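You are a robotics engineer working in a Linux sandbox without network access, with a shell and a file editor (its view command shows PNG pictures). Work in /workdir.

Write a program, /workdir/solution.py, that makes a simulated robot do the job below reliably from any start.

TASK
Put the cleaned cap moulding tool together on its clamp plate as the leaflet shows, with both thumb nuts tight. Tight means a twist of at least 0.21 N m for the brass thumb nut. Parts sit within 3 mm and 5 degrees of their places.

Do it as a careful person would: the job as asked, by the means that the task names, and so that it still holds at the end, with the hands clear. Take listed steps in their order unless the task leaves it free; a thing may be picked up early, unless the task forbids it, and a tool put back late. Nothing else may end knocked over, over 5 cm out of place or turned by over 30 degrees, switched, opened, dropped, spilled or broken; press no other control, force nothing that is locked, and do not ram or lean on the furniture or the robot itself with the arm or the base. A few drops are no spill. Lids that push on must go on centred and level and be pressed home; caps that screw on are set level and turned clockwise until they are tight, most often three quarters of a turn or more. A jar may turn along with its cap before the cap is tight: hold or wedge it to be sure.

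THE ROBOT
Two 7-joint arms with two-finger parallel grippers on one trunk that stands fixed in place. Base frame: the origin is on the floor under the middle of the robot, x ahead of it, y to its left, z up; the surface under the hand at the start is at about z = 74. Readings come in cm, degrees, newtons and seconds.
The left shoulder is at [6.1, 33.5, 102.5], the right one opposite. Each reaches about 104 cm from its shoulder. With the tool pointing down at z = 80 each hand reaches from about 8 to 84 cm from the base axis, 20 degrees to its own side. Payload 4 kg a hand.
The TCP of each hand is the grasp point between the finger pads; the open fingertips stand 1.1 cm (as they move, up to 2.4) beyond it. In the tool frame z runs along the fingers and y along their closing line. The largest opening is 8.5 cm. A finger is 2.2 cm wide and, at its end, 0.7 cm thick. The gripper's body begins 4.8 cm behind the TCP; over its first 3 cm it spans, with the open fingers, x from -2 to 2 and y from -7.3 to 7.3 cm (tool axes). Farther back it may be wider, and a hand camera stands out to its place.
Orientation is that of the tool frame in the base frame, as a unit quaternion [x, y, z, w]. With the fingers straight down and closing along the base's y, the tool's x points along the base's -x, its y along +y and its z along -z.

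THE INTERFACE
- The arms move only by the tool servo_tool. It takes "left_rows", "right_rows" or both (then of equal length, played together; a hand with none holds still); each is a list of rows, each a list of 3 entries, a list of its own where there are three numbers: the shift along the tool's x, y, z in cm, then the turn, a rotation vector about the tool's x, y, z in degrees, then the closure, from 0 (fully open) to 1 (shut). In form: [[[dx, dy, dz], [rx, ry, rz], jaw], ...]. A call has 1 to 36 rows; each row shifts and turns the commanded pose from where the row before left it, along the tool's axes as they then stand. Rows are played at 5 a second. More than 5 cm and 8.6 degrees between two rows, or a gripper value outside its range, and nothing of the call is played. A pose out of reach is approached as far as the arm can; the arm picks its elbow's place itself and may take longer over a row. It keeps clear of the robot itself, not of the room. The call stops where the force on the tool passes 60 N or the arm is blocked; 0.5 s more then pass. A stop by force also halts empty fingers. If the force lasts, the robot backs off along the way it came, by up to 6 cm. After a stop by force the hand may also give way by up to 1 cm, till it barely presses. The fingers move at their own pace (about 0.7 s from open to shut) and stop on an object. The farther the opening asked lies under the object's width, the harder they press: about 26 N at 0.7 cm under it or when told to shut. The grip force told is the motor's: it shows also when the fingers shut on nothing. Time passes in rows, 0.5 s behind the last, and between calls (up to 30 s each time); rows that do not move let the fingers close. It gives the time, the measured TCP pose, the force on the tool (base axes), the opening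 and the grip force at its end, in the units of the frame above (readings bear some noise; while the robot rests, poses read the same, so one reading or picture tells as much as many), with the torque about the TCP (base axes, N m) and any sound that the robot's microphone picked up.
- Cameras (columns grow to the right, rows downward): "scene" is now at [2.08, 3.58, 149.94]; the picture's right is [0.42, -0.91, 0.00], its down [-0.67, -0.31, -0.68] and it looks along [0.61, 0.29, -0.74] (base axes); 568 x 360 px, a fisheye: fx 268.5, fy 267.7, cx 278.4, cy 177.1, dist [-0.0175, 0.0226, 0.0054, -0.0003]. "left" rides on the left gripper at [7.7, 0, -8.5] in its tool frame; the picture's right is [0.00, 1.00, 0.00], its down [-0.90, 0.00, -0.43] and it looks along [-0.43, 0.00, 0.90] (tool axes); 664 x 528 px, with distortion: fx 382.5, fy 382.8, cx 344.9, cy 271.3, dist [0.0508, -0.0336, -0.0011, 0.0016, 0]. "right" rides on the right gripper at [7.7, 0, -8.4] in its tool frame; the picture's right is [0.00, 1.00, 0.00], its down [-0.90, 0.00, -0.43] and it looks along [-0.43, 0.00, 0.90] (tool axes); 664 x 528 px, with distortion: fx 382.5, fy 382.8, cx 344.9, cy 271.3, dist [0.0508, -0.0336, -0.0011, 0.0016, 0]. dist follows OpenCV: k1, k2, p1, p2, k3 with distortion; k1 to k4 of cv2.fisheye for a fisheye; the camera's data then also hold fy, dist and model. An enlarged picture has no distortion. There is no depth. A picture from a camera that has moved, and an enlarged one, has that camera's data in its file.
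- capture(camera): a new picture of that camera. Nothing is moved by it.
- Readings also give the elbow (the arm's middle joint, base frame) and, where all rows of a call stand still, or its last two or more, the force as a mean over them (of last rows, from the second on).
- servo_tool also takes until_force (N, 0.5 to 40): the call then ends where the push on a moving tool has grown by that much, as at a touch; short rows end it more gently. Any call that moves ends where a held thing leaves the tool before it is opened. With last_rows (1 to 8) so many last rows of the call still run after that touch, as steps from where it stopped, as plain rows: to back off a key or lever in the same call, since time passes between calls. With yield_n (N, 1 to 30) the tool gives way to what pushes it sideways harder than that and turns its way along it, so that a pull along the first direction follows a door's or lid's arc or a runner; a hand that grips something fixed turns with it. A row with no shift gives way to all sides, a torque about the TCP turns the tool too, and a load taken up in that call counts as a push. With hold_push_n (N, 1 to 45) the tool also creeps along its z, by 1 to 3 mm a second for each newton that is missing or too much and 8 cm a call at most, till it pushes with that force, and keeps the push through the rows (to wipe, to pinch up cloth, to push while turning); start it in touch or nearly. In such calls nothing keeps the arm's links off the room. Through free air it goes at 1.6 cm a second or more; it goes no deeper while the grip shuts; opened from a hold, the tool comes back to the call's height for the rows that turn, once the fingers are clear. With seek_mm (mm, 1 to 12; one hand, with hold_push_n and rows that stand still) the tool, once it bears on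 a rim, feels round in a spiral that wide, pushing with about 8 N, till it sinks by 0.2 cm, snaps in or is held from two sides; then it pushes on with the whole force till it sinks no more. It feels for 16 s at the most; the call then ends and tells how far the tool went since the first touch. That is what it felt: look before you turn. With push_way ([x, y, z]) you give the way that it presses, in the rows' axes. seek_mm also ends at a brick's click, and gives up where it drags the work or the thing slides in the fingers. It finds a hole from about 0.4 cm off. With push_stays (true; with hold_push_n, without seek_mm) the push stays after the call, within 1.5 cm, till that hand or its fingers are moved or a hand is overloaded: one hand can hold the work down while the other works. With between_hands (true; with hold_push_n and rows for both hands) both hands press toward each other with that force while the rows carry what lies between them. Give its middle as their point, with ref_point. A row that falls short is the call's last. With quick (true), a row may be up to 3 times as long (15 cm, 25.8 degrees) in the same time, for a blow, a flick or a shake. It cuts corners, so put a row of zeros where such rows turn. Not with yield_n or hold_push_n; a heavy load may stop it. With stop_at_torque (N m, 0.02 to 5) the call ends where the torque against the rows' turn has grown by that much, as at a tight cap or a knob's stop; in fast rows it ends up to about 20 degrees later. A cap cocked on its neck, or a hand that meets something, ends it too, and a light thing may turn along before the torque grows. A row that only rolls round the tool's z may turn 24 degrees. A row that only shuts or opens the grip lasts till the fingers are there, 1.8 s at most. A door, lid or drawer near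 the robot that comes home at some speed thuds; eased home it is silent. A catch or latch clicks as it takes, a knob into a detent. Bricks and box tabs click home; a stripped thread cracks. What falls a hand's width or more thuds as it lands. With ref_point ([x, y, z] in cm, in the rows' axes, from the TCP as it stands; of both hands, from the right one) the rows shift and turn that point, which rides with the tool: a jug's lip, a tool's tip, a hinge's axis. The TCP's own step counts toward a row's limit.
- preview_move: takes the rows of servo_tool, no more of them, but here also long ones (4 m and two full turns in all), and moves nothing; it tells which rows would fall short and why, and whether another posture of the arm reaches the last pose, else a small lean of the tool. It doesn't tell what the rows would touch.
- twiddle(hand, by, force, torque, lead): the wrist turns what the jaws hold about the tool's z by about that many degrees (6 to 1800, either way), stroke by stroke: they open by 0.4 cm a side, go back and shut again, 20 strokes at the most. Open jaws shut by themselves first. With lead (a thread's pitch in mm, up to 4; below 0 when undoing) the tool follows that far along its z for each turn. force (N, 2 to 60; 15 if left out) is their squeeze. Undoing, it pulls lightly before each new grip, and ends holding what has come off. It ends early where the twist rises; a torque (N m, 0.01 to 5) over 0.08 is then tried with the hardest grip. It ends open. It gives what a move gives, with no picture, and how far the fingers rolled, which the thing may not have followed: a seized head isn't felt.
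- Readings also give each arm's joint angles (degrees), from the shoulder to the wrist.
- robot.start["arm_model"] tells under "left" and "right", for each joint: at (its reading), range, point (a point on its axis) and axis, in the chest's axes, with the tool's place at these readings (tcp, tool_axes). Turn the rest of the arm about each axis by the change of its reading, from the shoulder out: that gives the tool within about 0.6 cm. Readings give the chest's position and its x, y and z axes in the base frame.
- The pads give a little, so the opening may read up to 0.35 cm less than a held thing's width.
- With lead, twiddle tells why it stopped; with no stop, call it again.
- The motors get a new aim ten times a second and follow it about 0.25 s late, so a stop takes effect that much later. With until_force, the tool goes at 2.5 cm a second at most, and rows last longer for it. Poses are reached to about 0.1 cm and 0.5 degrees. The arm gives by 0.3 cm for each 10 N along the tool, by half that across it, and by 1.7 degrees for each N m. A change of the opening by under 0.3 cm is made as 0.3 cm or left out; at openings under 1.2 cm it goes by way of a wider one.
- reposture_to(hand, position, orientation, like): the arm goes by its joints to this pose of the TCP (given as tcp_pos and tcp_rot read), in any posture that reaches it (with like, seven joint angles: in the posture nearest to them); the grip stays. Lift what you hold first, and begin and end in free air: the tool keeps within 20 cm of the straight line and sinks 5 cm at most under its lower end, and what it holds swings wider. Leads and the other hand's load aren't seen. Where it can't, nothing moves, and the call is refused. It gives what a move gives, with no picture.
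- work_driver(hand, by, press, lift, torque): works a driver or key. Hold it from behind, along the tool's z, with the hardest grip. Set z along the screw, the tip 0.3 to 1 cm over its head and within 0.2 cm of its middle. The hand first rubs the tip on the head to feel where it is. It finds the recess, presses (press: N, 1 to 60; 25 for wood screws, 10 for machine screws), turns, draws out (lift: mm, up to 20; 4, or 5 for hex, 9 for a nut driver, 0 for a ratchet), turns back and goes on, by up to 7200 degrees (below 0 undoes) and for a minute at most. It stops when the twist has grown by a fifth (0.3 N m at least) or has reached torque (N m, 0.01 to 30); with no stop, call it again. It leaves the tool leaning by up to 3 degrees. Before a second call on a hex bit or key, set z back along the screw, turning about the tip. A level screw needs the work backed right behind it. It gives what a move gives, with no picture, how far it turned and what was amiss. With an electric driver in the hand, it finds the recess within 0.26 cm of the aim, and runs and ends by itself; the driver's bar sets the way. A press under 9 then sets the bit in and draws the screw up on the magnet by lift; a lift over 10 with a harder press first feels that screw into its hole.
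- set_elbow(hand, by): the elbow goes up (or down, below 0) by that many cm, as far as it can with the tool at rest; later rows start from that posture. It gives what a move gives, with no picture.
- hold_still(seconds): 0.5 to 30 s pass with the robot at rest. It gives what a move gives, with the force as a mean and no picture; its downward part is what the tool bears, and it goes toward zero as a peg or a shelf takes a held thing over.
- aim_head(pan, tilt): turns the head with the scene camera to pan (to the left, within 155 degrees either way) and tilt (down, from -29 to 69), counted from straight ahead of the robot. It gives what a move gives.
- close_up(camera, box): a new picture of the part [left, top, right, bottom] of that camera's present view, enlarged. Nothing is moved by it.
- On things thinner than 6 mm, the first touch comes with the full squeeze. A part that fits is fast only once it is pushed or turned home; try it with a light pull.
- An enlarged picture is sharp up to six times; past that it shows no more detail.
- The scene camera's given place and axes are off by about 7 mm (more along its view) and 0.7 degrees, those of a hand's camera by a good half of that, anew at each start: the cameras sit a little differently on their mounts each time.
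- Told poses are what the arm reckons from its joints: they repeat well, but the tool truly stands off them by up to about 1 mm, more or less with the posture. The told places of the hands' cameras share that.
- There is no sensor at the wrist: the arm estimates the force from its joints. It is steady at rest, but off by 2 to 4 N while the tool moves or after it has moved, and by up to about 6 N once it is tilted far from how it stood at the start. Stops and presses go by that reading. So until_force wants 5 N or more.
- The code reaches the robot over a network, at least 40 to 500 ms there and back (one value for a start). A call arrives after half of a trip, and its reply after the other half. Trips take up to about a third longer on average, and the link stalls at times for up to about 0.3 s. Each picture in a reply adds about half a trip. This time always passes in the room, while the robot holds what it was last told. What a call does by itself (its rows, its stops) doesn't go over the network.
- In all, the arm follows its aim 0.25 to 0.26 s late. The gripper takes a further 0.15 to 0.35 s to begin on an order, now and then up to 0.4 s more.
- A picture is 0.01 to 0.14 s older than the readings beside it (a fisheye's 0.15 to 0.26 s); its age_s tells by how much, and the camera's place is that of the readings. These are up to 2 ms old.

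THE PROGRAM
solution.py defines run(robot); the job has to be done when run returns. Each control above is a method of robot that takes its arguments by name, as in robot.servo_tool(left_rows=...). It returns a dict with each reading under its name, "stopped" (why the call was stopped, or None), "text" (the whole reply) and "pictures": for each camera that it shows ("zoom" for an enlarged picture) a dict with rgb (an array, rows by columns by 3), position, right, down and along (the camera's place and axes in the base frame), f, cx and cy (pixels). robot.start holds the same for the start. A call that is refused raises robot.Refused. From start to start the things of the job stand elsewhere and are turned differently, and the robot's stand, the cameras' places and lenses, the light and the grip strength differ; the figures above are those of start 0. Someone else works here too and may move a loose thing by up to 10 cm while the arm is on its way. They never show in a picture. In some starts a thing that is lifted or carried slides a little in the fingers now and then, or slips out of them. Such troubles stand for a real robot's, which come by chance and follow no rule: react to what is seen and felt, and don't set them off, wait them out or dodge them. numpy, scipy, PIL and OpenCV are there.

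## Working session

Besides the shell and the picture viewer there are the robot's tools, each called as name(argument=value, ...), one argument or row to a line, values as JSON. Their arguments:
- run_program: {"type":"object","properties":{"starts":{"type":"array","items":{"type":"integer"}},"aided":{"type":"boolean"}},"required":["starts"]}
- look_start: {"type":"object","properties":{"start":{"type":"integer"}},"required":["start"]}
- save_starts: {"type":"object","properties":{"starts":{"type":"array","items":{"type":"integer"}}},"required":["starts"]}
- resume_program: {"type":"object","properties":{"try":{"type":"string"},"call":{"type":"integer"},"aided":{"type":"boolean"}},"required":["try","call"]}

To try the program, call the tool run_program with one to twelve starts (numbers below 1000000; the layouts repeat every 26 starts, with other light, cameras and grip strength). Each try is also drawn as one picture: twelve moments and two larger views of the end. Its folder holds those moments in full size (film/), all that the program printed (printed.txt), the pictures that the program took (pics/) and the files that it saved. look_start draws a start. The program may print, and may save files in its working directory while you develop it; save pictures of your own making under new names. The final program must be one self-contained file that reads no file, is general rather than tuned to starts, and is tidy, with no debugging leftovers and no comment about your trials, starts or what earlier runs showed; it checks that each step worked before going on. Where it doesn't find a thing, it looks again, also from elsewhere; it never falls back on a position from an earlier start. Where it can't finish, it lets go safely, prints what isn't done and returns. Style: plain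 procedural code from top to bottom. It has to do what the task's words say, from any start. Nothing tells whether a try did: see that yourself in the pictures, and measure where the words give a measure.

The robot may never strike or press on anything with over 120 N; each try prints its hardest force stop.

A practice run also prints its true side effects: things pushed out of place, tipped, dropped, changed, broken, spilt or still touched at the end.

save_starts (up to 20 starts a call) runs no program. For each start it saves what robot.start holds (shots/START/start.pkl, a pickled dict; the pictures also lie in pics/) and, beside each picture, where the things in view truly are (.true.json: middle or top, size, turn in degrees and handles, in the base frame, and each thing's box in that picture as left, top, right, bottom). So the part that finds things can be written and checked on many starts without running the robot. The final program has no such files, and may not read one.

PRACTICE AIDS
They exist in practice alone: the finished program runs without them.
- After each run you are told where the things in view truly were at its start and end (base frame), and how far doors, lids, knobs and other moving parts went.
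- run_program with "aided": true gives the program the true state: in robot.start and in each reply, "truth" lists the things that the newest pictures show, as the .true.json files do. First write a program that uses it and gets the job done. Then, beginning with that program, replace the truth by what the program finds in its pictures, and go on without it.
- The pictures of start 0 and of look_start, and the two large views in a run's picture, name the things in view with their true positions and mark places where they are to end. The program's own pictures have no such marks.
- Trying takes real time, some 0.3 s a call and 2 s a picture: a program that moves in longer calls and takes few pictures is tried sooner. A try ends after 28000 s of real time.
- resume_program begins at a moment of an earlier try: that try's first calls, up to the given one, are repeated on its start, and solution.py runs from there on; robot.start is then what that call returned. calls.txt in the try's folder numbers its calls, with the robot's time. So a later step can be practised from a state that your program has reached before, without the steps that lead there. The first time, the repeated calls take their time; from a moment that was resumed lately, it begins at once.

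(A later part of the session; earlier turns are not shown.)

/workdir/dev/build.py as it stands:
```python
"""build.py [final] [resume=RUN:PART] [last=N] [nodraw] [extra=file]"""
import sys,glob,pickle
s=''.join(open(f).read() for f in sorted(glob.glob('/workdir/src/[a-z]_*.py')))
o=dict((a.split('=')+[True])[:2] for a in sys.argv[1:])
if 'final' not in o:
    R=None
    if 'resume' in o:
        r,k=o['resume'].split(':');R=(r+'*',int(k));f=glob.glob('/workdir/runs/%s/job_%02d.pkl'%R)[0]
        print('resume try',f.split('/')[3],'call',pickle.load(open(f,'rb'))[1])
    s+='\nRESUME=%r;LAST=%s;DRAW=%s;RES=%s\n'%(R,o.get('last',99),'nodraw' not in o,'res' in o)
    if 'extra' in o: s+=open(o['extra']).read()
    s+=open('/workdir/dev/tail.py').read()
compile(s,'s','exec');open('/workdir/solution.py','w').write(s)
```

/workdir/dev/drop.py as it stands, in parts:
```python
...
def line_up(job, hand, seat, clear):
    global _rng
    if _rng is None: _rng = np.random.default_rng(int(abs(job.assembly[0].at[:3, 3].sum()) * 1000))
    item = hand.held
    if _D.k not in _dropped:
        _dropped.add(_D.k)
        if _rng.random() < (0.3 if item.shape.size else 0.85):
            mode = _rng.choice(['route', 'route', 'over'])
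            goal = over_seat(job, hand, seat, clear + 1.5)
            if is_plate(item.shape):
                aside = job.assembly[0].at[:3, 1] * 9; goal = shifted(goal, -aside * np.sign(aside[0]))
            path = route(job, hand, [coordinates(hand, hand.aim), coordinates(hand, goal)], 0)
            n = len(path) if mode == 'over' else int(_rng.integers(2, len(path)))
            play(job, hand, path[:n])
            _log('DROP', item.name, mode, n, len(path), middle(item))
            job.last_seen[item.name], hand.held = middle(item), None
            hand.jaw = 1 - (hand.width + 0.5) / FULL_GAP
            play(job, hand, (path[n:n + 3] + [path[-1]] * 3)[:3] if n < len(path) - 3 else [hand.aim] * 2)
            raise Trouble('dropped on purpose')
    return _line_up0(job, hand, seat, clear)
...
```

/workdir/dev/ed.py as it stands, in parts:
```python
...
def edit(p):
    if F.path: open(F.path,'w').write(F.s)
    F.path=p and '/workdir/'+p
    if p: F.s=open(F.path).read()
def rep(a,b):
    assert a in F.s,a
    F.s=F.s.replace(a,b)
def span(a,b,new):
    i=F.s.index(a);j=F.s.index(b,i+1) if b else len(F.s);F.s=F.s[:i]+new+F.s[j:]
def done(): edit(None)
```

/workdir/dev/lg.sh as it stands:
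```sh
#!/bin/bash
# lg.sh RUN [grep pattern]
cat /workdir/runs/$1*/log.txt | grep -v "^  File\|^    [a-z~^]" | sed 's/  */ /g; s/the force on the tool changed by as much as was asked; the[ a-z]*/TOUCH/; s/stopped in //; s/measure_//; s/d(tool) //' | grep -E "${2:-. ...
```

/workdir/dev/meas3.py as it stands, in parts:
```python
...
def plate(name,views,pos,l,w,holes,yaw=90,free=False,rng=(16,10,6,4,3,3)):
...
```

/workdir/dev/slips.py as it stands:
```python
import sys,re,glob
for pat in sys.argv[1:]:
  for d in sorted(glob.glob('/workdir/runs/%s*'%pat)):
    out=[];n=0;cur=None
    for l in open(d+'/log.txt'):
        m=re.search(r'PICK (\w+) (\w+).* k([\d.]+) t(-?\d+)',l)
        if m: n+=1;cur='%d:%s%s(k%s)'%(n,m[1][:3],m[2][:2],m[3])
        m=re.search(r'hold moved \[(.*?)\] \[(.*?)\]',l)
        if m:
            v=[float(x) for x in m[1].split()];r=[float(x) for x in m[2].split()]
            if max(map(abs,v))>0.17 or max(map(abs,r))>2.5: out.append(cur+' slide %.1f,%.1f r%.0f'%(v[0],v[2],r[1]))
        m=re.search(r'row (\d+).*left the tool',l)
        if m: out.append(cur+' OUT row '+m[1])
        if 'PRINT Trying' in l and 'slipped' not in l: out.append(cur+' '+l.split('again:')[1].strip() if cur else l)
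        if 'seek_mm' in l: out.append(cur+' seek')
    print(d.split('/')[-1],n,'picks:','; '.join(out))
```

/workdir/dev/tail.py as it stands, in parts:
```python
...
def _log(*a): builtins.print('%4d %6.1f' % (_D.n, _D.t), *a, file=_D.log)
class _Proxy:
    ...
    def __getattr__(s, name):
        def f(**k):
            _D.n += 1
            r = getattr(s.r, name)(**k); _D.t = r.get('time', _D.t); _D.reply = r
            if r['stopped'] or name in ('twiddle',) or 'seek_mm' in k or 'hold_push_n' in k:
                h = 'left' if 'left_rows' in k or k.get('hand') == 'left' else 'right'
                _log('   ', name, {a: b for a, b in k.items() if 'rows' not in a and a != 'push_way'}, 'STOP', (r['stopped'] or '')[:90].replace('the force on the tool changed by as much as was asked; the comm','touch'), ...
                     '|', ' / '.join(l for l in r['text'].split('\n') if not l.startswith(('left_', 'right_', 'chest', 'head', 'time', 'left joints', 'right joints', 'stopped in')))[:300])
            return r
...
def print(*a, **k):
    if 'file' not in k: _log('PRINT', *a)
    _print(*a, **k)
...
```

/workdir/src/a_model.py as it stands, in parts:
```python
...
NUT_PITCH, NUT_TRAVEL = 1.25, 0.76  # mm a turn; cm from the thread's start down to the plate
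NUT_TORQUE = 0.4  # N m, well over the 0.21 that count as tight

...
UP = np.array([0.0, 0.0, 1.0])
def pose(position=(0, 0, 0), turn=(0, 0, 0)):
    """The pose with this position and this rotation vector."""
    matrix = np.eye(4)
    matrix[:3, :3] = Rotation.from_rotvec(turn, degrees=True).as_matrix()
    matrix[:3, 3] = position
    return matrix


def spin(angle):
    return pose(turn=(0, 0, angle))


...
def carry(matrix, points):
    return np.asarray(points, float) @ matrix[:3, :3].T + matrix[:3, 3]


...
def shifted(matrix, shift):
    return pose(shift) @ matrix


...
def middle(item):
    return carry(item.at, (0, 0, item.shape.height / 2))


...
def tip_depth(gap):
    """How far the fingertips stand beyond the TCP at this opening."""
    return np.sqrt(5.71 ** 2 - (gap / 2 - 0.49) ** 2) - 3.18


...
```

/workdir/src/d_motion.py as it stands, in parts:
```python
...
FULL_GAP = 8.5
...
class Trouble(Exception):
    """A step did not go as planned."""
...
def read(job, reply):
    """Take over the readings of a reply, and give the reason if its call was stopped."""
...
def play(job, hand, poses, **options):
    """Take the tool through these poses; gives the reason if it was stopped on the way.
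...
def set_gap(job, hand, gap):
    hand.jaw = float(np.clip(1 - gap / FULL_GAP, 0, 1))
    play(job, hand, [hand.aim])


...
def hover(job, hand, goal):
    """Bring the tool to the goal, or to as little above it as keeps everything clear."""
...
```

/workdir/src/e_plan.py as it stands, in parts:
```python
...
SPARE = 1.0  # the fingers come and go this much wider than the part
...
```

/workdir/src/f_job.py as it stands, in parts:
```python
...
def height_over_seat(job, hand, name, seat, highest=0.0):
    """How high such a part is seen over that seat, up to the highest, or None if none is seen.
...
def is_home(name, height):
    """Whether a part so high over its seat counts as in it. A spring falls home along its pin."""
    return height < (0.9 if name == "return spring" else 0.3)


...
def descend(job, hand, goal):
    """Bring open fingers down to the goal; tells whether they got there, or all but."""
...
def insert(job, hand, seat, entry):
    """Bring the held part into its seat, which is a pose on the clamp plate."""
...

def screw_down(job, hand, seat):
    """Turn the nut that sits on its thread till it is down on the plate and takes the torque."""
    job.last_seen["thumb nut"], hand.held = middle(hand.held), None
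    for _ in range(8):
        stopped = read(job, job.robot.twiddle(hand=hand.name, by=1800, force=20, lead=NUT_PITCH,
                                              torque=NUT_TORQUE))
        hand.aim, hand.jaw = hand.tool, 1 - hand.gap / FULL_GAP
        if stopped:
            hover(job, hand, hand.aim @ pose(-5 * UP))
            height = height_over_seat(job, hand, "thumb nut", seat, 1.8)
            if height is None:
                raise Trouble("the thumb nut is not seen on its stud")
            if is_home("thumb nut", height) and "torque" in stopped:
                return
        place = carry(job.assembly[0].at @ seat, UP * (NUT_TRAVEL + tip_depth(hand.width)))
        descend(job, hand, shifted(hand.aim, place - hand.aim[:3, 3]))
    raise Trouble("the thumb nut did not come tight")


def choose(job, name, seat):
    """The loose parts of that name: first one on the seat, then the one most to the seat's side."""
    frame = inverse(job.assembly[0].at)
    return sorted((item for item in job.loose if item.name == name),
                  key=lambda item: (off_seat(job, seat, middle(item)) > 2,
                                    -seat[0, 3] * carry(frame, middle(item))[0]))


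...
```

```bash
cd /workdir; cat runs/017_start29/log.txt | sed 's/  */ /g' | grep -v " fit measure\|free" | cut -c1-250
```

```text
 287 0.0 == part 18 locating ring 0.0 cpu 1
 287 0.0 PICK locating ring [ 60.43 -25.34 75.71] lean 0 right cost 1.9 k0.9 t10 [-89.9 10. ] -> [ 64.1 3. 86.8 -90. 10. -0. ]
 290 611.8 fit locate locating ring q0.81 d(tool) [ 0.01 0. -0.03] r [-0.01 -0.05 -0. ] px/cm 80
 293 617.4 gap 3.2 w 3.2 hold err [ 0.06 0. -0. ] elbow [ 38.4 -41.9 127.91] J [-14.3, 53.3, -30.0, 84.2, 18.9, 47.0, 72.4]
 295 621.4 hold moved [-0.01 0.01 -0.04] [-0.02 -0.39 -0.01]
 298 628.8 release locating ring in frame [0.07 0.04 9.02] F [-0.1 0.8 6.2] gap 3.2
 301 632.0 fit height_over_seat locating ring q0.71 d(tool) [ 0.03 -0.03 0.02] r [0.02 0.03 0. ] px/cm 81
 301 632.0 SEAT locating ring -0.015257035997507273
 301 632.0 == part 19 thumb nut -9.0 cpu 8
 301 632.0 PICK thumb nut [ 45.85 -33.94 75.27] lean 48 right cost 6.4 k1.3 t-50 [-164.8 -1.6] -> [ 52.2 -8.2 77.8 -89.9 -40. -0. ]
 304 640.6 fit locate thumb nut q0.16 d(tool) [-0.02 0.01 0.04] r [-0.92 0.62 0.54] px/cm 99
 304 640.6 PRINT Trying again: the thumb nut is no longer where it was.
 304 640.6 SEARCH thumb nut [ 45.9 -33.6 75.24]
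 322 669.7 INSPECT [ 45.82 -33.77 75.17] (array([ 45.82, -33.79, 75.21]), 50, 0.73, 0.73)
 322 669.7 found [(array([ 53.38, -21.82, 75.88]), 0, 0.95), (array([ 45.82, -33.79, 75.21]), 50, 0.73)]
 322 669.7 PICK thumb nut [ 45.82 -33.79 75.21] lean 50 left cost 3.3 k1.5 t0 [176.2 50.1] -> [64.2 -6. 87.4 90.1 0. 0. ]
 326 691.2 fit locate thumb nut q0.66 d(tool) [ 0.03 -0.04 -0.08] r [0.19 1.21 0.11] px/cm 79
 329 697.1 gap 2.74 w 2.96 hold err [-0.07 0. -0.01] elbow [ 19.18 -6.1 110.61] J [72.1, 79.1, -19.0, 42.1, 77.5, 70.2, -109.1]
 331 702.5 hold moved [-0.04 0.01 -0.02] [ 0.03 -0.72 0. ]
 335 771.2 twiddle {'hand': 'left', 'by': 1800, 'force': 20, 'lead': 1.25, 'torque': 0.4} STOP | F [-0.6, 0.4, -1.3] M [-0.02, -0.15, -0.03] z [64.24, -5.99, 87.01] gap 4.1 | fingers rolled: 830.0 / strokes: 6
 337 832.0 twiddle {'hand': 'left', 'by': 1800, 'force': 20, 'lead': 1.25, 'torque': 0.4} STOP | F [-2.4, 2.1, -2.3] M [-0.27, -0.36, 0.06] z [64.25, -6.02, 87.13] gap 4.1 | fingers rolled: 710.0 / strokes: 5
 339 899.6 twiddle {'hand': 'left', 'by': 1800, 'force': 20, 'lead': 1.25, 'torque': 0.4} STOP the twist at the wrist rose to the torque asked for | F [-1.5, -0.3, -2.3] M [0.17, -0.16, 0.01] z [64.2, -6.04, 87.24] gap 4.1 | fingers rolled: 644.0 / s
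 341 901.5 fit height_over_seat thumb nut q0.57 d(tool) [0.02 0.01 0.01] r [-0.02 -0.01 -0. ] px/cm 67
 341 901.5 fit height_over_seat thumb nut q0.58 d(tool) [0.05 0. 0.08] r [ 0.02 -0.02 -0. ] px/cm 67
 341 901.5 fit height_over_seat thumb nut q0.24 d(tool) [ 0.01 -0.01 0.03] r [-0. -0.02 -0. ] px/cm 68
 341 901.5 fit height_over_seat thumb nut q0.16 d(tool) [ 0.02 -0.01 0.03] r [ 0.04 -0.03 -0. ] px/cm 68
 341 901.5 fit height_over_seat thumb nut q0.14 d(tool) [ 0. -0.01 0.01] r [ 0.01 -0.02 -0. ] px/cm 69
 341 901.5 fit height_over_seat thumb nut q0.13 d(tool) [-0.02 0. -0.02] r [0. 0.01 0. ] px/cm 70
 341 901.5 fit height_over_seat thumb nut q0.10 d(tool) [0.01 0. 0.02] r [-0.01 0. -0. ] px/cm 70
 341 901.5 fit height_over_seat thumb nut q0.11 d(tool) [0.01 0. 0.02] r [ 0. -0.01 -0. ] px/cm 71
 341 901.5 fit height_over_seat thumb nut q0.14 d(tool) [-0. -0.01 -0. ] r [-0.01 -0. -0. ] px/cm 71
 341 901.5 fit height_over_seat thumb nut q0.10 d(tool) [ 0.02 -0. 0.04] r [-0.01 -0.01 -0. ] px/cm 72
 341 901.5 fit height_over_seat thumb nut q0.08 d(tool) [-0. -0.01 0. ] r [ 0.01 -0. -0. ] px/cm 73
 341 901.5 fit height_over_seat thumb nut q0.06 d(tool) [ 0. -0. 0.01] r [ 0.01 -0. -0. ] px/cm 73
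 341 901.5 fit height_over_seat thumb nut q0.06 d(tool) [-0.01 0. -0.03] r [ 0.02 -0.01 -0. ] px/cm 74
 341 901.5 SEAT thumb nut 0.06555157489630403
 361 935.0 X tight 0 roll 0.16 Mz 0.1 grip 30.7 2.74 [('brass thumb nut', None, None)]
 363 936.8 X tight 1 roll 0.90 Mz 0.28 grip 30.6 2.66 [('brass thumb nut', None, None)]
 365 938.6 X tight 2 roll 1.54 Mz 0.28 grip 31.4 2.66 [('brass thumb nut', None, None)]
 367 940.4 X tight 3 roll 2.60 Mz 0.45 grip 30.6 2.74 [('brass thumb nut', None, None)]
 369 942.2 X tight 4 roll 3.58 Mz 0.4 grip 30.8 2.74 [('brass thumb nut', None, None)]
 371 944.0 X tight 5 roll 4.39 Mz 0.44 grip 30.9 2.74 [('brass thumb nut', None, None)]
 373 945.7 X tight 6 roll 5.52 Mz 0.36 grip 30.5 2.74 [('brass thumb nut', None, None)]
 375 947.8 X tight 7 roll 6.58 Mz 0.3 grip 30.6 2.74 [('brass thumb nut', None, None)]
 377 949.5 X tight 8 roll 7.63 Mz 0.4 grip 30.8 2.74 [('brass thumb nut', None, None)]
 379 951.2 X tight 10 roll 9.58 Mz 0.47 grip 30.8 2.74 [('brass thumb nut', None, None)]
 381 953.0 X tight 12 roll 11.52 Mz 0.56 grip 31.1 2.74 [('brass thumb nut', None, None)]
 383 954.8 X tight 14 roll 13.63 Mz 0.46 grip 30.7 2.77 [('brass thumb nut', None, None)]
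 385 956.6 X tight 16 roll 15.33 Mz 0.51 grip 31.0 2.77 [('brass thumb nut', None, None)]
 387 958.3 X tight 18 roll 17.61 Mz 0.61 grip 30.5 2.81 [('brass thumb nut', None, None)]
 389 960.1 X undo 17 roll 17.20 Mz 0.24 grip 30.3 2.81 [('brass thumb nut', None, None)]
 391 961.9 X undo 16 roll 15.90 Mz 0.26 grip 30.8 2.77 [('brass thumb nut', None, None)]
 393 963.6 X undo 15 roll 15.17 Mz 0.18 grip 31.0 2.77 [('brass thumb nut', None, None)]
 395 965.4 X undo 14 roll 13.79 Mz 0.07 grip 30.9 2.77 [('brass thumb nut', None, None)]
 397 967.1 X undo 13 roll 12.98 Mz 0.1 grip 30.5 2.74 [('brass thumb nut', None, None)]
 399 968.9 X undo 12 roll 12.17 Mz -0.09 grip 30.6 2.74 [('brass thumb nut', None, None)]
 401 970.6 X undo 11 roll 11.20 Mz -0.15 grip 30.7 2.66 [('brass thumb nut', None, None)]
 403 972.4 X undo 10 roll 10.55 Mz -0.27 grip 30.9 2.66 [('brass thumb nut', None, None)]
 405 974.1 X undo 8 roll 8.77 Mz -0.32 grip 30.3 2.74 [('brass thumb nut', None, None)]
 407 975.9 X undo 6 roll 6.58 Mz -0.31 grip 30.1 2.74 [('brass thumb nut', None, None)]
 409 977.7 X undo 4 roll 4.71 Mz -0.3 grip 30.7 2.74 [('brass thumb nut', None, None)]
 411 979.4 X undo 2 roll 2.69 Mz -0.36 grip 30.6 2.74 [('brass thumb nut', None, None)]
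 413 981.2 X undo 0 roll 0.81 Mz -0.22 grip 30.5 2.74 [('brass thumb nut', None, None)]
 415 983.0 X undo -2 roll -1.38 Mz -0.2 grip 30.7 2.74 [('brass thumb nut', None, None)]
 417 984.8 X undo -7 roll -6.53 Mz -0.17 grip 30.8 2.74 [('brass thumb nut', None, None)]
 419 986.5 X undo -12 roll -11.46 Mz -0.06 grip 30.4 2.74 [('brass thumb nut', None, None)]
 421 988.3 X undo -17 roll -16.52 Mz -0.23 grip 31.1 2.74 [('brass thumb nut', None, None)]
 423 990.0 X undo -22 roll -21.49 Mz -0.06 grip 31.2 2.74 [('brass thumb nut', None, None)]
 425 991.8 X undo -27 roll -26.82 Mz -0.06 grip 30.5 2.74 [('brass thumb nut', None, None)]
 427 993.5 X undo -32 roll -31.64 Mz -0.01 grip 30.8 2.74 [('brass thumb nut', None, None)]
 428 995.1 PRINT The tool is assembled and both thumb nuts are tight.
 429 999.7 end cpu 35
```

```bash
cd /workdir; grep "X free" runs/017_start29/log.txt | awk '{printf "%s:%s/%s  ", $5,$7,$9}'; echo; ls runs/017_start29/pics | tail -3; python - <<'EOF'
import cv2,glob,numpy as np
f=sorted(glob.glob('/workdir/runs/017_start29/x_*.jpg'))
ims=[cv2.resize(cv2.imread(f[i]),None,fx=.6,fy=.6) for i in (0,3,6,8,11,13,19,23)]
cv2.imwrite('/tmp/a.png',np.vstack([np.hstack(ims[:4]),np.hstack(ims[4:])]))
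EOF
```

```text
1:1.06/0.02  2:1.95/0.08  3:3.01/0.03  4:3.98/0.03  3:3.01/0.02  2:1.95/-0.07  1:1.22/0.03  0:0.25/-0.01  -1:-0.73/0.04  -2:-1.79/0.05  -3:-2.77/-0.07  -4:-3.83/0.06  -3:-2.77/0.07  -2:-1.79/0.07  -1:-0.73/0.03  0:0.16/0.03  
475_zoom.png
477_zoom.json
477_zoom.png
```

View /tmp/a.png

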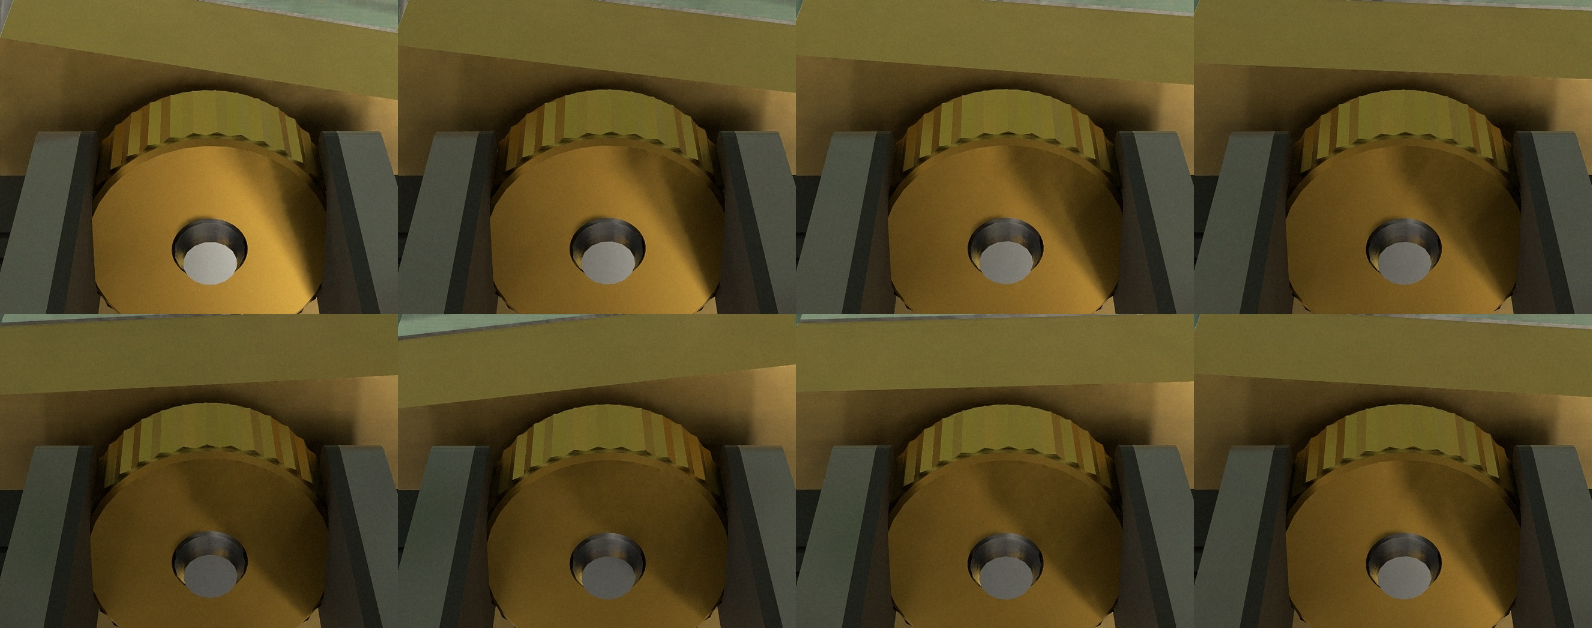

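```bash
cd /workdir; python - <<'EOF'
import cv2,glob,numpy as np,re
f=sorted(glob.glob('/workdir/runs/017_start29/x_*.jpg'))
L=[l.split() for l in open('/workdir/runs/017_start29/log.txt') if ' X tight' in l or ' X undo' in l]
def prof(p):
    im=cv2.imread(p,0).astype(np.float32);im=cv2.GaussianBlur(im,(0,0),1.2)
    return im
ref=prof(f[0])
for p,l in zip(f,L):
    im=prof(p)
    def sh(box):
        x0,y0,x1,y1=box;t=ref[y0:y1,x0:x1];r=cv2.matchTemplate(im[y0-8:y1+8,x0-22:x1+22],t,cv2.TM_CCOEFF_NORMED);y,x=np.unravel_index(r.argmax(),r.shape);return x-22
    a=sh((300,212,400,238));b=sh((290,375,410,440))
    print(l[3],l[6],'Mz',l[8],'knurl px',a,'hole px',b,'nut turn %.1f'%(float(l[6])+(a-b)/3.3))
EOF
```

```text
tight 0.16 Mz 0.1 knurl px 0 hole px 0 nut turn 0.2
tight 0.90 Mz 0.28 knurl px -2 hole px 0 nut turn 0.3
tight 1.54 Mz 0.28 knurl px -4 hole px 0 nut turn 0.3
tight 2.60 Mz 0.45 knurl px -6 hole px 0 nut turn 0.8
tight 3.58 Mz 0.4 knurl px -8 hole px 0 nut turn 1.2
tight 4.39 Mz 0.44 knurl px -8 hole px 0 nut turn 2.0
tight 5.52 Mz 0.36 knurl px -8 hole px 0 nut turn 3.1
tight 6.58 Mz 0.3 knurl px -9 hole px 1 nut turn 3.5
tight 7.63 Mz 0.4 knurl px -9 hole px 1 nut turn 4.6
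tight 9.58 Mz 0.47 knurl px -10 hole px 0 nut turn 6.5
tight 11.52 Mz 0.56 knurl px -10 hole px 0 nut turn 8.5
tight 13.63 Mz 0.46 knurl px -16 hole px 0 nut turn 8.8
tight 15.33 Mz 0.51 knurl px 16 hole px 0 nut turn 20.2
tight 17.61 Mz 0.61 knurl px 10 hole px 0 nut turn 20.6
undo 17.20 Mz 0.24 knurl px 12 hole px 0 nut turn 20.8
undo 15.90 Mz 0.26 knurl px 16 hole px 0 nut turn 20.7
undo 15.17 Mz 0.18 knurl px -18 hole px 0 nut turn 9.7
undo 13.79 Mz 0.07 knurl px -13 hole px 0 nut turn 9.9
undo 12.98 Mz 0.1 knurl px -10 hole px 0 nut turn 9.9
undo 12.17 Mz -0.09 knurl px -7 hole px 0 nut turn 10.0
undo 11.20 Mz -0.15 knurl px -4 hole px 0 nut turn 10.0
undo 10.55 Mz -0.27 knurl px -2 hole px 0 nut turn 9.9
undo 8.77 Mz -0.32 knurl px 3 hole px 0 nut turn 9.7
undo 6.58 Mz -0.31 knurl px 4 hole px 0 nut turn 7.8
undo 4.71 Mz -0.3 knurl px 4 hole px 0 nut turn 5.9
undo 2.69 Mz -0.36 knurl px 4 hole px 0 nut turn 3.9
undo 0.81 Mz -0.22 knurl px 4 hole px 0 nut turn 2.0
undo -1.38 Mz -0.2 knurl px 4 hole px 0 nut turn -0.2
undo -6.53 Mz -0.17 knurl px 4 hole px 0 nut turn -5.3
undo -11.46 Mz -0.06 knurl px 4 hole px 0 nut turn -10.2
undo -16.52 Mz -0.23 knurl px 4 hole px 0 nut turn -15.3
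undo -21.49 Mz -0.06 knurl px 3 hole px 0 nut turn -20.6
undo -26.82 Mz -0.06 knurl px 2 hole px 0 nut turn -26.2
undo -31.64 Mz -0.01 knurl px 2 hole px 0 nut turn -31.0
```

```bash
cd /workdir; cat > /tmp/e.py <<'EOF'
import sys; sys.path.insert(0,'/workdir/dev')
from ed import *
edit('src/a_model.py')
rep("NUT_TORQUE = 0.4  # N m, well over the 0.21 that count as tight","NUT_TORQUE, NUT_PROOF = 0.4, 0.28  # N m to tighten to and to prove; 0.21 count as tight")
edit('src/f_job.py')
span('def screw_down(','def choose(','''def twist_taken(job, hand):
    """Grip the nut hard and ease it on clockwise; gives the twist that it takes."""
    twists = []
    for gap, angles in ((0, range(1, 7)), (hand.width + SPARE, [0])):
        set_gap(job, hand, gap)
        play(job, hand, [hand.aim @ spin(angle) for angle in angles])
        readings = [job.robot.hold_still(seconds=0.5) for _ in range(4)]
        twists.append(np.mean([reading[hand.name + "_moment"][2] for reading in readings]))
    return twists[0] - twists[1]


def screw_down(job, hand, seat):
    """Turn the nut that sits on its thread till it takes the torque and is seen down on the plate."""
    job.last_seen["thumb nut"], hand.held = middle(hand.held), None
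    for _ in range(8):
        stopped = read(job, job.robot.twiddle(hand=hand.name, by=1800, force=20, lead=NUT_PITCH,
                                              torque=NUT_TORQUE))
        hand.aim, hand.jaw = hand.tool, 1 - hand.gap / FULL_GAP
        if stopped:
            twist = twist_taken(job, hand)
            hover(job, hand, hand.aim @ pose(-5 * UP))
            height = height_over_seat(job, hand, "thumb nut", seat, 1.8)
            if height is None:
                raise Trouble("the thumb nut is not seen on its stud")
            if is_home("thumb nut", height) and twist > NUT_PROOF:
                print(f"A thumb nut is down and takes a twist of {twist:.2f} N m.")
                return
        place = carry(job.assembly[0].at @ seat, UP * (NUT_TRAVEL + tip_depth(hand.width)))
        descend(job, hand, shifted(hand.aim, place - hand.aim[:3, 3]))
    raise Trouble("the thumb nut did not come tight")


''')
edit('dev/tail.py')
rep("if r['stopped'] or name in ('twiddle',)","if name == 'hold_still': _log('    still Mz', r['left_moment'][2], r['right_moment'][2])\n            elif r['stopped'] or name in ('twiddle',)")
done()
EOF
python /tmp/e.py; sed -i 's/(0.3 if item.shape.size else 0.85)/(0.2 if item.shape.size else 0.7)/' dev/drop.py; python dev/build.py last=18 extra=dev/drop.py
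```

```text
(no output)
```

run_program(
  starts=[9,10,11,13],
)

```text
start 9: the program ran to its end; ended at 3212 s after 1514 calls; force stops 0; side effects: none; picture: runs/018_start9/film.png
truly, at the start (base frame, cm): ejector plate middle [53.7, 28.5, 76.5], turned -90.0 degrees; retainer plate middle [52.2, 3.0, 76.4], turned -90.0 degrees; core plate middle [63.2, 28.5, 76.8], turned -90.0 degrees; cavity plate middle [73.0, 28.5, 77.0], turned -90.0 degrees; riser block middle [52.5, 14.8, 77.2], turned 108.0 degrees; ejector pin middle [74.0, -19.9, 78.4], turned -90.0 degrees; return spring middle [57.1, -3.7, 76.3], turned 49.0 degrees; core insert middle [76.6, 2.5, 76.2], turned 101.0 degrees; stripper ring middle [69.8, -27.9, 75.6], turned 175.0 degrees; cavity insert middle [59.6, -19.4, 76.2], turned 20.0 degrees; riser block middle [53.9, -13.3, 77.2], turned -91.0 degrees; ejector pin middle [74.0, -30.7, 78.4], turned -90.0 degrees; return spring middle [70.7, -18.8, 76.3], turned -115.0 degrees; core insert middle [66.1, -19.0, 76.2], turned 138.0 degrees; stripper ring middle [52.7, -30.1, 75.6], turned -89.0 degrees; cavity insert middle [80.1, -36.5, 75.0], turned 49.0 degrees
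truly, at the end (base frame, cm): ejector plate middle [64.2, 3.0, 77.1], turned -90.0 degrees; retainer plate middle [64.2, 3.0, 78.0], turned -90.0 degrees; core plate middle [64.2, 3.0, 81.4], turned -90.0 degrees; cavity plate middle [64.2, 3.0, 83.2], turned -90.0 degrees; riser block middle [64.2, 12.0, 78.6], turned 90.0 degrees; cavity insert middle [64.3, 6.6, 84.7], turned -26.0 degrees; riser block middle [64.2, -6.0, 78.6], turned -90.0 degrees; cavity insert middle [64.1, -0.6, 84.2], turned 138.0 degrees; sprue bush middle [64.2, 3.0, 84.0], turned 79.0 degrees; locating ring middle [64.2, 3.0, 84.7], turned -112.0 degrees; brass thumb nut middle [53.3, -23.1, 75.9], turned -4.0 degrees; brass thumb nut middle [73.7, -37.8, 74.8], turned 25.0 degrees; blue t-shirt middle [59.5, -47.2, 78.5], its own corners (two of the hem, then the upper outer ends) [[63.6, -37.3, 74.2], [61.7, -40.5, 74.1], [55.2, -37.5, 77.1], [56.9, -37.4, 74.4]], the middle of its top edge [57.1, -53.1, 81.7], 13% lying open; folded blue t-shirt middle [63.1, -74.9, 76.9], turned -89.0 degrees; folded blue t-shirt middle [64.8, -74.4, 74.9], turned -91.0 degrees
Trying again: dropped on purpose.
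Trying again: no grip was found for the ejector pin.
Trying again: the ejector pin is no longer where it was.
Trying again: dropped on purpose.
Trying again: the ejector pin is no longer where it was.
Trying again: dropped on purpose.
Trying again: dropped on purpose.
Trying again: dropped on purpose.
Trying again: dropped on purpose.
Trying again: the fingers missed the stripper ring.
Trying again: dropped on purpose.
Trying again: dropped on purpose.
Trying again: dropped on purpose.
Trying again: dropped on purpose.
Trying again: no cavity insert was found.
Trying again: no cavity insert was found.
Trying again: no cavity insert was found.
Trying again: no cavity insert was found.
Trying again: no cavity insert was found.
Trying again: no cavity insert was found.
Trying again: no cavity insert was found.
Trying again: no cavity insert was found.
Trying again: no cavity insert was found.
Trying again: dropped on purpose.
The tool is assembled and both thumb nuts are tight.

start 10: the program ran to its end; ended at 542 s after 286 calls; force stops 0; side effects: none; picture: runs/018_start10/film.png
truly, at the start (base frame, cm): ejector plate middle [53.7, 28.5, 76.5], turned -90.0 degrees; retainer plate middle [52.2, 3.0, 76.4], turned -90.0 degrees; core plate middle [63.2, 28.5, 76.8], turned -90.0 degrees; cavity plate middle [73.0, 28.5, 77.0], turned -90.0 degrees; riser block middle [52.2, 15.8, 77.2], turned -90.0 degrees; ejector pin middle [74.0, -19.9, 78.4], turned -90.0 degrees; return spring middle [74.9, 0.9, 76.3], turned 34.0 degrees; core insert middle [64.8, -13.8, 76.2], turned 117.0 degrees; stripper ring middle [68.6, -19.4, 75.6], turned 157.0 degrees; cavity insert middle [53.6, -25.3, 76.2], turned 7.0 degrees; riser block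 middle [52.2, -9.8, 77.2], turned -90.0 degrees; ejector pin middle [74.0, -30.7, 78.4], turned -90.0 degrees; return spring middle [73.2, -27.5, 76.3], turned -2.0 degrees; core insert middle [61.2, -18.5, 76.2], turned 83.0 degrees; stripper ring middle [76.8, -39.1, 74.4], turned 51.0 degrees; cavity insert middle [46.9, -28.9, 76.2], turned -121.0 degrees
truly, at the end (base frame, cm): ejector plate middle [64.2, 3.1, 77.1], turned -90.0 degrees; retainer plate middle [57.2, -1.3, 75.6], turned -89.0 degrees; core plate middle [63.2, 28.5, 76.8], turned -90.0 degrees; cavity plate middle [73.0, 28.5, 77.0], turned -90.0 degrees; riser block middle [64.2, 12.0, 78.6], turned -90.0 degrees; ejector pin middle [64.2, 6.7, 80.3], turned -90.0 degrees; return spring middle [74.9, 0.9, 76.3], turned 34.0 degrees; core insert middle [64.8, -13.8, 76.2], turned 117.0 degrees; cavity insert middle [53.6, -25.3, 76.2], turned 7.0 degrees; riser block middle [64.2, -6.0, 78.6], turned -90.0 degrees; ejector pin middle [64.2, -0.6, 80.3], turned -61.0 degrees; core insert middle [61.2, -18.5, 76.2], turned 83.0 degrees; cavity insert middle [46.9, -28.9, 76.2], turned -121.0 degrees; sprue bush middle [70.6, -1.3, 76.8], turned -113.0 degrees; locating ring middle [60.4, -25.3, 75.7], turned -90.0 degrees; brass thumb nut middle [50.4, -14.9, 75.9], turned 113.0 degrees
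Trying again: dropped on purpose.
Trying again: the retainer plate is no longer where it was.
Trying again: no grip was found for the retainer plate.
Trying again: no grip was found for the retainer plate.
Trying again: no grip was found for the retainer plate.
Trying again: no grip was found for the retainer plate.
Trying again: no grip was found for the retainer plate.
Trying again: no grip was found for the retainer plate.
Trying again: no grip was found for the retainer plate.
Trying again: no grip was found for the retainer plate.
Stopped: the retainer plate could not be fitted. Not fitted: retainer plate, return spring, return spring, core plate, core insert, core insert, stripper ring, stripper ring, cavity plate, sprue bush, cavity insert, cavity insert, locating ring, thumb nut, thumb nut.

start 11: the program ran to its end; ended at 937 s after 448 calls; force stops 0; side effects: none; picture: runs/018_start11/film.png
truly, at the start (base frame, cm): ejector plate middle [53.7, 28.5, 76.5], turned -90.0 degrees; retainer plate middle [52.2, 3.0, 76.4], turned -90.0 degrees; core plate middle [63.2, 28.5, 76.8], turned -90.0 degrees; cavity plate middle [73.0, 28.5, 77.0], turned -90.0 degrees; riser block middle [52.2, 15.8, 77.2], turned -90.0 degrees; ejector pin middle [74.0, -19.9, 78.4], turned -90.0 degrees; return spring middle [71.4, -8.3, 76.3], turned -157.0 degrees; core insert middle [57.5, 10.2, 76.2], turned 80.0 degrees; stripper ring middle [70.3, -28.0, 75.6], turned 11.0 degrees; cavity insert middle [60.0, -21.7, 76.2], turned 153.0 degrees; riser block middle [54.1, -13.9, 77.2], turned 76.0 degrees; ejector pin middle [74.0, -30.7, 78.4], turned -90.0 degrees; return spring middle [73.3, -23.1, 76.3], turned 125.0 degrees; core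 insert middle [52.0, -25.3, 76.2], turned -168.0 degrees; stripper ring middle [77.4, -38.4, 74.4], turned -25.0 degrees; cavity insert middle [82.9, -26.1, 75.0], turned 88.0 degrees
truly, at the end (base frame, cm): ejector plate middle [64.2, 3.0, 77.1], turned -90.0 degrees; retainer plate middle [64.2, 3.0, 78.0], turned -90.0 degrees; core plate middle [64.2, 3.0, 81.4], turned -90.0 degrees; cavity plate middle [64.2, 3.1, 83.2], turned -90.0 degrees; riser block middle [64.2, 12.0, 78.6], turned -90.0 degrees; ejector pin middle [64.2, 6.6, 80.3], turned -89.0 degrees; core insert middle [64.2, 6.7, 82.5], turned 11.0 degrees; stripper ring middle [64.2, 6.6, 82.6], turned -19.0 degrees; cavity insert middle [64.2, -0.5, 84.2], turned 153.0 degrees; riser block middle [64.2, -6.0, 78.6], turned 90.0 degrees; ejector pin middle [64.1, -0.6, 80.3], turned -57.0 degrees; core insert middle [64.2, -0.6, 82.5], turned -168.0 degrees; stripper ring middle [64.2, -0.6, 82.6], turned 42.0 degrees; cavity insert middle [64.2, 6.6, 84.2], turned 170.0 degrees; sprue bush middle [64.2, 3.1, 84.0], turned 105.0 degrees; locating ring middle [64.2, 3.1, 84.7], turned 62.0 degrees
Trying again: dropped on purpose.
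Trying again: dropped on purpose.
Trying again: dropped on purpose.
Trying again: dropped on purpose.
Trying again: dropped on purpose.
Trying again: the cavity insert is no longer where it was.
Trying again: no grip was found for the cavity insert.
The tool is assembled and both thumb nuts are tight.

start 13: the program ran to its end; ended at 746 s after 257 calls; force stops 0; side effects: none; picture: runs/018_start13/film.png
truly, at the start (base frame, cm): ejector plate middle [53.7, 18.5, 76.5], turned -90.0 degrees; retainer plate middle [52.2, -7.0, 76.4], turned -90.0 degrees; core plate middle [63.2, 18.5, 76.8], turned -90.0 degrees; cavity plate middle [73.0, 18.5, 77.0], turned -90.0 degrees; riser block middle [52.2, 5.8, 77.2], turned -90.0 degrees; ejector pin middle [74.0, -29.9, 78.4], turned -90.0 degrees; return spring middle [71.8, -21.0, 76.3], turned -135.0 degrees; core insert middle [74.2, 3.2, 76.2], turned -83.0 degrees; stripper ring middle [67.2, -35.3, 75.6], turned -90.0 degrees; cavity insert middle [62.3, -30.5, 76.2], turned 8.0 degrees; riser block middle [53.9, -21.7, 77.2], turned -1.0 degrees; ejector pin middle [74.0, -40.7, 78.4], turned -90.0 degrees; return spring middle [72.7, -34.8, 76.3], turned 38.0 degrees; core insert middle [55.9, -29.1, 76.2], turned 13.0 degrees; stripper ring middle [67.2, -40.7, 75.6], turned -90.0 degrees; cavity insert middle [81.3, -45.2, 75.0], turned -160.0 degrees
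truly, at the end (base frame, cm): ejector plate middle [55.9, -1.5, 76.7], turned -90.0 degrees; retainer plate middle [53.1, -7.1, 76.9], turned -87.0 degrees; core plate middle [63.2, 18.5, 76.8], turned -90.0 degrees; cavity plate middle [73.0, 18.5, 77.0], turned -90.0 degrees; riser block middle [64.2, 2.0, 78.6], turned -90.0 degrees; core insert middle [74.2, 3.2, 76.2], turned -83.0 degrees; stripper ring middle [67.2, -35.3, 75.6], turned -90.0 degrees; cavity insert middle [62.3, -30.5, 76.2], turned 8.0 degrees; riser block middle [64.2, -16.0, 78.6], turned 91.0 degrees; core insert middle [55.9, -29.1, 76.2], turned 13.0 degrees; stripper ring middle [67.2, -40.7, 75.6], turned -90.0 degrees; locating ring middle [56.8, -34.3, 75.7], turned -35.0 degrees; brass thumb nut middle [50.7, -32.7, 75.9], turned -111.0 degrees; brass thumb nut middle [56.4, -42.5, 75.9], turned 105.0 degrees; blue t-shirt middle [59.4, -57.1, 78.6], its own corners (two of the hem, then the upper outer ends) [[63.6, -47.3, 74.2], [61.8, -50.5, 74.1], [55.4, -47.4, 77.1], [56.8, -47.5, 74.4]], the middle of its top edge [57.2, -62.9, 81.9], 12% lying open
Trying again: dropped on purpose.
Trying again: the riser block is no longer where it was.
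Trying again: dropped on purpose.
Trying again: no grip was found for the ejector plate.
Trying again: no grip was found for the ejector plate.
Trying again: no grip was found for the ejector plate.
Trying again: no grip was found for the ejector plate.
Trying again: no grip was found for the ejector plate.
Trying again: no grip was found for the ejector plate.
Trying again: no grip was found for the ejector plate.
Trying again: no grip was found for the ejector plate.
Trying again: no grip was found for the ejector plate.
Stopped: the ejector plate could not be fitted. Not fitted: ejector plate, ejector pin, ejector pin, retainer plate, return spring, return spring, core plate, core insert, core insert, stripper ring, stripper ring, cavity plate, sprue bush, cavity insert, cavity insert, locating ring, thumb nut, thumb nut.
```

```bash
cd /workdir; for r in 018_start9 018_start11; do echo == $r; bash dev/lg.sh $r "DROP|INSPECT|PRINT T|PICK|SETDOWN|FAILED|SEAT.*None" 170 | grep -v "on purpose" | awk '/DROP/{p=1} /PICK/{if(!p)next} {print} /PICK.*lean 0 .*t-?[012]0? /{p=0}' | cut -c6- | head -64; done
```

```text
== 018_start9
99.6 DROP ejector pin over 17 17 [64.03 -0.49 84.12]
04.0 SEAT ejector pin None
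07.1 SEAT ejector pin None
236.7 INSPECT [73.84 0.14 75.81] (array([74.6 , 0.03, 74.62]), 89, 0.5, 0.5)
236.7 PICK ejector pin [ 73.95 -19.89 78.3 ] lean 0 right cost 0.3 k2.1 t10 [-119.9 10. ] -> [ 64.1 -0.6 83.9 -89.9 10. -0. ]
282.6 PRINT Trying again: no grip was found for the ejector pin.
323.9 INSPECT [73.84 1.27 76.01] (array([73.97, 0.1 , 75.79]), 92, 0.42, 0.42)
351.4 PRINT Trying again: the ejector pin is no longer where it was.
388.1 INSPECT [73.79 -0.06 76.19] (array([74.17, 0.12, 75.68]), 93, 0.59, 0.59)
415.1 DROP ejector pin route 8 27 [71.43 1.37 79.87]
462.4 INSPECT [69.12 1.32 77.2 ] (array([70.53, 0.12, 75.82]), 92, 0.49, 0.49)
462.4 PICK ejector pin [70.53 0.12 75.82] lean 92 right cost 12.7 k2.0 t80 [-242.1 -11.9] -> [ 42.2 2.7 76.8 -89.9 -10. -0. ]
492.4 SETDOWN ejector pin [42.17 -2.26 74.6 ] lean 90
534.3 INSPECT [42.2 0.92 74.55] (array([42.22, 0.87, 74.52]), 94, 0.7, 0.7)
534.3 PICK ejector pin [42.22 0.87 74.52] lean 94 left cost 4.9 k1.6 t-130 [ 88.8 -35.9] -> [ 42.2 -1.2 76.4 90. -40. 0. ]
559.8 PRINT Trying again: the ejector pin is no longer where it was.
590.7 INSPECT [42.04 0.99 74.8 ] (array([42.19, 1. , 74.51]), 91, 0.66, 0.66)
590.7 PICK ejector pin [42.19 1. 74.51] lean 91 right cost 10.8 k0.9 t-40 [-280.2 50.3] -> [ 40.7 2.4 80.1 -44.9 -40. -0. ]
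624.1 SETDOWN ejector pin [42.17 0.99 73.8 ] lean 0
640.6 PICK ejector pin [42.21 1.06 77.05] lean 0 left cost 0.2 k1.5 t0 [90.1 -0. ] -> [64.2 6.6 84.6 90.1 0. 0. ]
717.6 DROP return spring over 14 14 [64.11 -3.07 85.27]
722.3 PICK return spring [57.01 -3.7 76.12] lean 0 left cost 1.2 k1.8 t0 [135. 0.] -> [64.1 9. 81.1 90.1 0. 0. ]
744.5 DROP return spring over 11 11 [64.11 8.96 85.41]
748.9 PICK core plate [63.14 28.47 76.7 ] lean 0 left cost 0.1 k1.6 t0 [89.9 -0. ] -> [64.1 3. 82.6 90. 0. 0. ]
764.6 DROP core plate over 15 15 [55.15 3.01 88.05]
785.2 INSPECT [55.45 3.06 76.55] (array([55.39, 3.07, 76.44]), 11, 0.86, 0.86)
785.2 PICK core plate [55.39 3.07 76.44] lean 11 left cost 7.0 k1.6 t0 [88.9 0.2] -> [64.1 3. 82.6 90. 0. 0. ]
823.4 PICK core insert [ 66.05 -18.98 76.13] lean 0 right cost 0.8 k1.3 t0 [-90. -0.] -> [ 64.1 -0.6 84.6 -89.9 -0. -0. ]
843.7 DROP core insert over 12 12 [64.15 -0.58 86.1 ]
848.2 PICK core insert [76.54 2.5 76.07] lean 0 left cost 2.0 k1.2 t20 [135. 20.] -> [64.2 6.9 84.9 90. 20. 0. ]
898.8 PRINT Trying again: the fingers missed the stripper ring.
920.4 INSPECT [ 58.17 -29.13 75.54] (array([ 58.13, -29.16, 75.57]), 0, 0.9, 0.99)
939.6 DROP stripper ring over 17 17 [64.17 -0.6 85.51]
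944.4 PICK stripper ring [ 69.78 -27.89 75.55] lean 0 right cost 2.7 k0.8 t10 [-90. 10.] -> [ 64.2 6.6 84.8 -120.1 10. -0. ]
959.1 DROP stripper ring route 4 18 [ 69.34 -25.24 78.45]
981.1 INSPECT [ 68.64 -20.76 75.48] (array([ 68.62, -20.8 , 75.54]), 0, 0.9, 0.99)
981.1 PICK stripper ring [ 68.62 -20.8 75.54] lean 0 right cost 2.7 k0.8 t10 [-89.7 10. ] -> [ 64.2 6.6 84.8 -120.1 10. -0. ]
1060.4 DROP sprue bush route 4 12 [ 63.1 -12.93 82.68]
1085.3 INSPECT [ 63.22 -11.9 76.69] (array([ 63.22, -11.94, 76.79]), 0, 0.8, 0.88)
1085.3 PICK sprue bush [ 63.22 -11.94 76.79] lean 0 right cost 0.6 k1.3 t10 [-91.2 10. ] -> [ 64.2 3. 86.8 -104.9 10. -0. ]
1155.4 DROP cavity insert route 14 15 [64.09 6.62 88.06]
1165.2 SEAT cavity insert None
1169.7 SEAT cavity insert None
1220.5 INSPECT [68.5 9.25 76.74] None
1258.7 INSPECT [68.5 7.25 76.74] None
1378.0 PRINT Trying again: no cavity insert was found.
1385.9 SEAT cavity insert None
1390.5 SEAT cavity insert None
1441.1 INSPECT [68.5 9.25 76.74] None
1477.5 INSPECT [68.5 7.25 76.74] None
1557.5 INSPECT [87. 23.75 76.74] None
1604.3 PRINT Trying again: no cavity insert was found.
1616.9 SEAT cavity insert None
1621.5 SEAT cavity insert None
1671.6 INSPECT [68.5 9.25 76.74] None
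1709.8 INSPECT [68.5 7. 76.74] None
1827.0 PRINT Trying again: no cavity insert was found.
1835.7 SEAT cavity insert None
1840.2 SEAT cavity insert None
1890.5 INSPECT [68.5 9.5 76.74] None
1930.3 INSPECT [68.5 7.25 76.74] None
2048.7 PRINT Trying again: no cavity insert was found.
2058.0 SEAT cavity insert None
2062.6 SEAT cavity insert None
== 018_start11
8.1 DROP riser block route 10 11 [64.2 -5.94 89.41]
2.5 PICK riser block [52.17 15.84 77.15] lean 0 left cost 0.3 k1.5 t0 [89.9 -0. ] -> [64.2 12. 81. 90. -0. 0. ]
409.5 DROP core insert route 14 15 [64.08 6.6 86.17]
414.3 PICK stripper ring [ 77.45 -38.36 74.38] lean 0 right cost 2.9 k0.8 t10 [-150. 10.] -> [ 64.1 -0.5 84.9 -89.9 10. -0. ]
436.2 DROP stripper ring over 22 22 [64.15 -0.54 85.51]
441.2 PICK stripper ring [ 70.29 -27.96 75.58] lean 0 right cost 2.6 k0.8 t10 [-90. 10.] -> [ 64.1 6.6 84.9 -119.8 10. -0. ]
521.4 DROP sprue bush route 7 12 [70.18 -0.48 86.56]
547.5 INSPECT [74.89 1.35 75.93] (array([74.95, 1.09, 75.98]), 90, 0.56, 0.56)
547.5 PICK sprue bush [74.95 1.09 75.98] lean 90 left cost 11.7 k1.4 t-80 [174.1 9.9] -> [50.2 -7.2 77.7 90. 10. 0. ]
568.5 SETDOWN sprue bush [ 50.16 -10.6 75.87] lean 90
607.0 INSPECT [49.98 -9.04 75.99] (array([50. , -9.01, 75.98]), 90, 0.48, 0.48)
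607.0 PICK sprue bush [50. -9.01 75.98] lean 90 right cost 7.7 k0.7 t50 [-95.3 -40. ] -> [ 64.2 1.2 86.7 -90. 50. -0. ]
638.1 PICK cavity insert [ 82.92 -26.06 74.9 ] lean 0 right cost 2.0 k1.2 t20 [-165. 20.] -> [ 64.2 -0.9 86.9 -90. 20. -0. ]
655.6 DROP cavity insert route 14 18 [68.8 -6.91 87.1 ]
675.5 INSPECT [72.83 -3.87 76.11] (array([72.87, -3.91, 76.21]), 180, 0.66, 0.72)
675.5 PICK cavity insert [ 59.98 -21.66 76.22] lean 0 right cost 0.8 k1.4 t0 [-90. -0.] -> [ 64.2 -0.6 86.7 -90. 0. -0. ]
721.3 PRINT Trying again: the cavity insert is no longer where it was.
743.6 INSPECT [72.86 -3.87 76.13] (array([72.85, -3.91, 76.19]), 180, 0.64, 0.7)
743.6 PRINT Trying again: no grip was found for the cavity insert.
774.5 INSPECT [72.87 -3.88 76.11] (array([72.85, -3.93, 76.2 ]), 180, 0.64, 0.7)
805.7 SETDOWN cavity insert [52.14 -7.91 76.75] lean 90
858.2 INSPECT [52.01 -9.23 76.13] (array([52.02, -8.96, 76.85]), 91, 0.57, 0.57)
931.8 PRINT The tool is assembled and both thumb nuts are tight.
```

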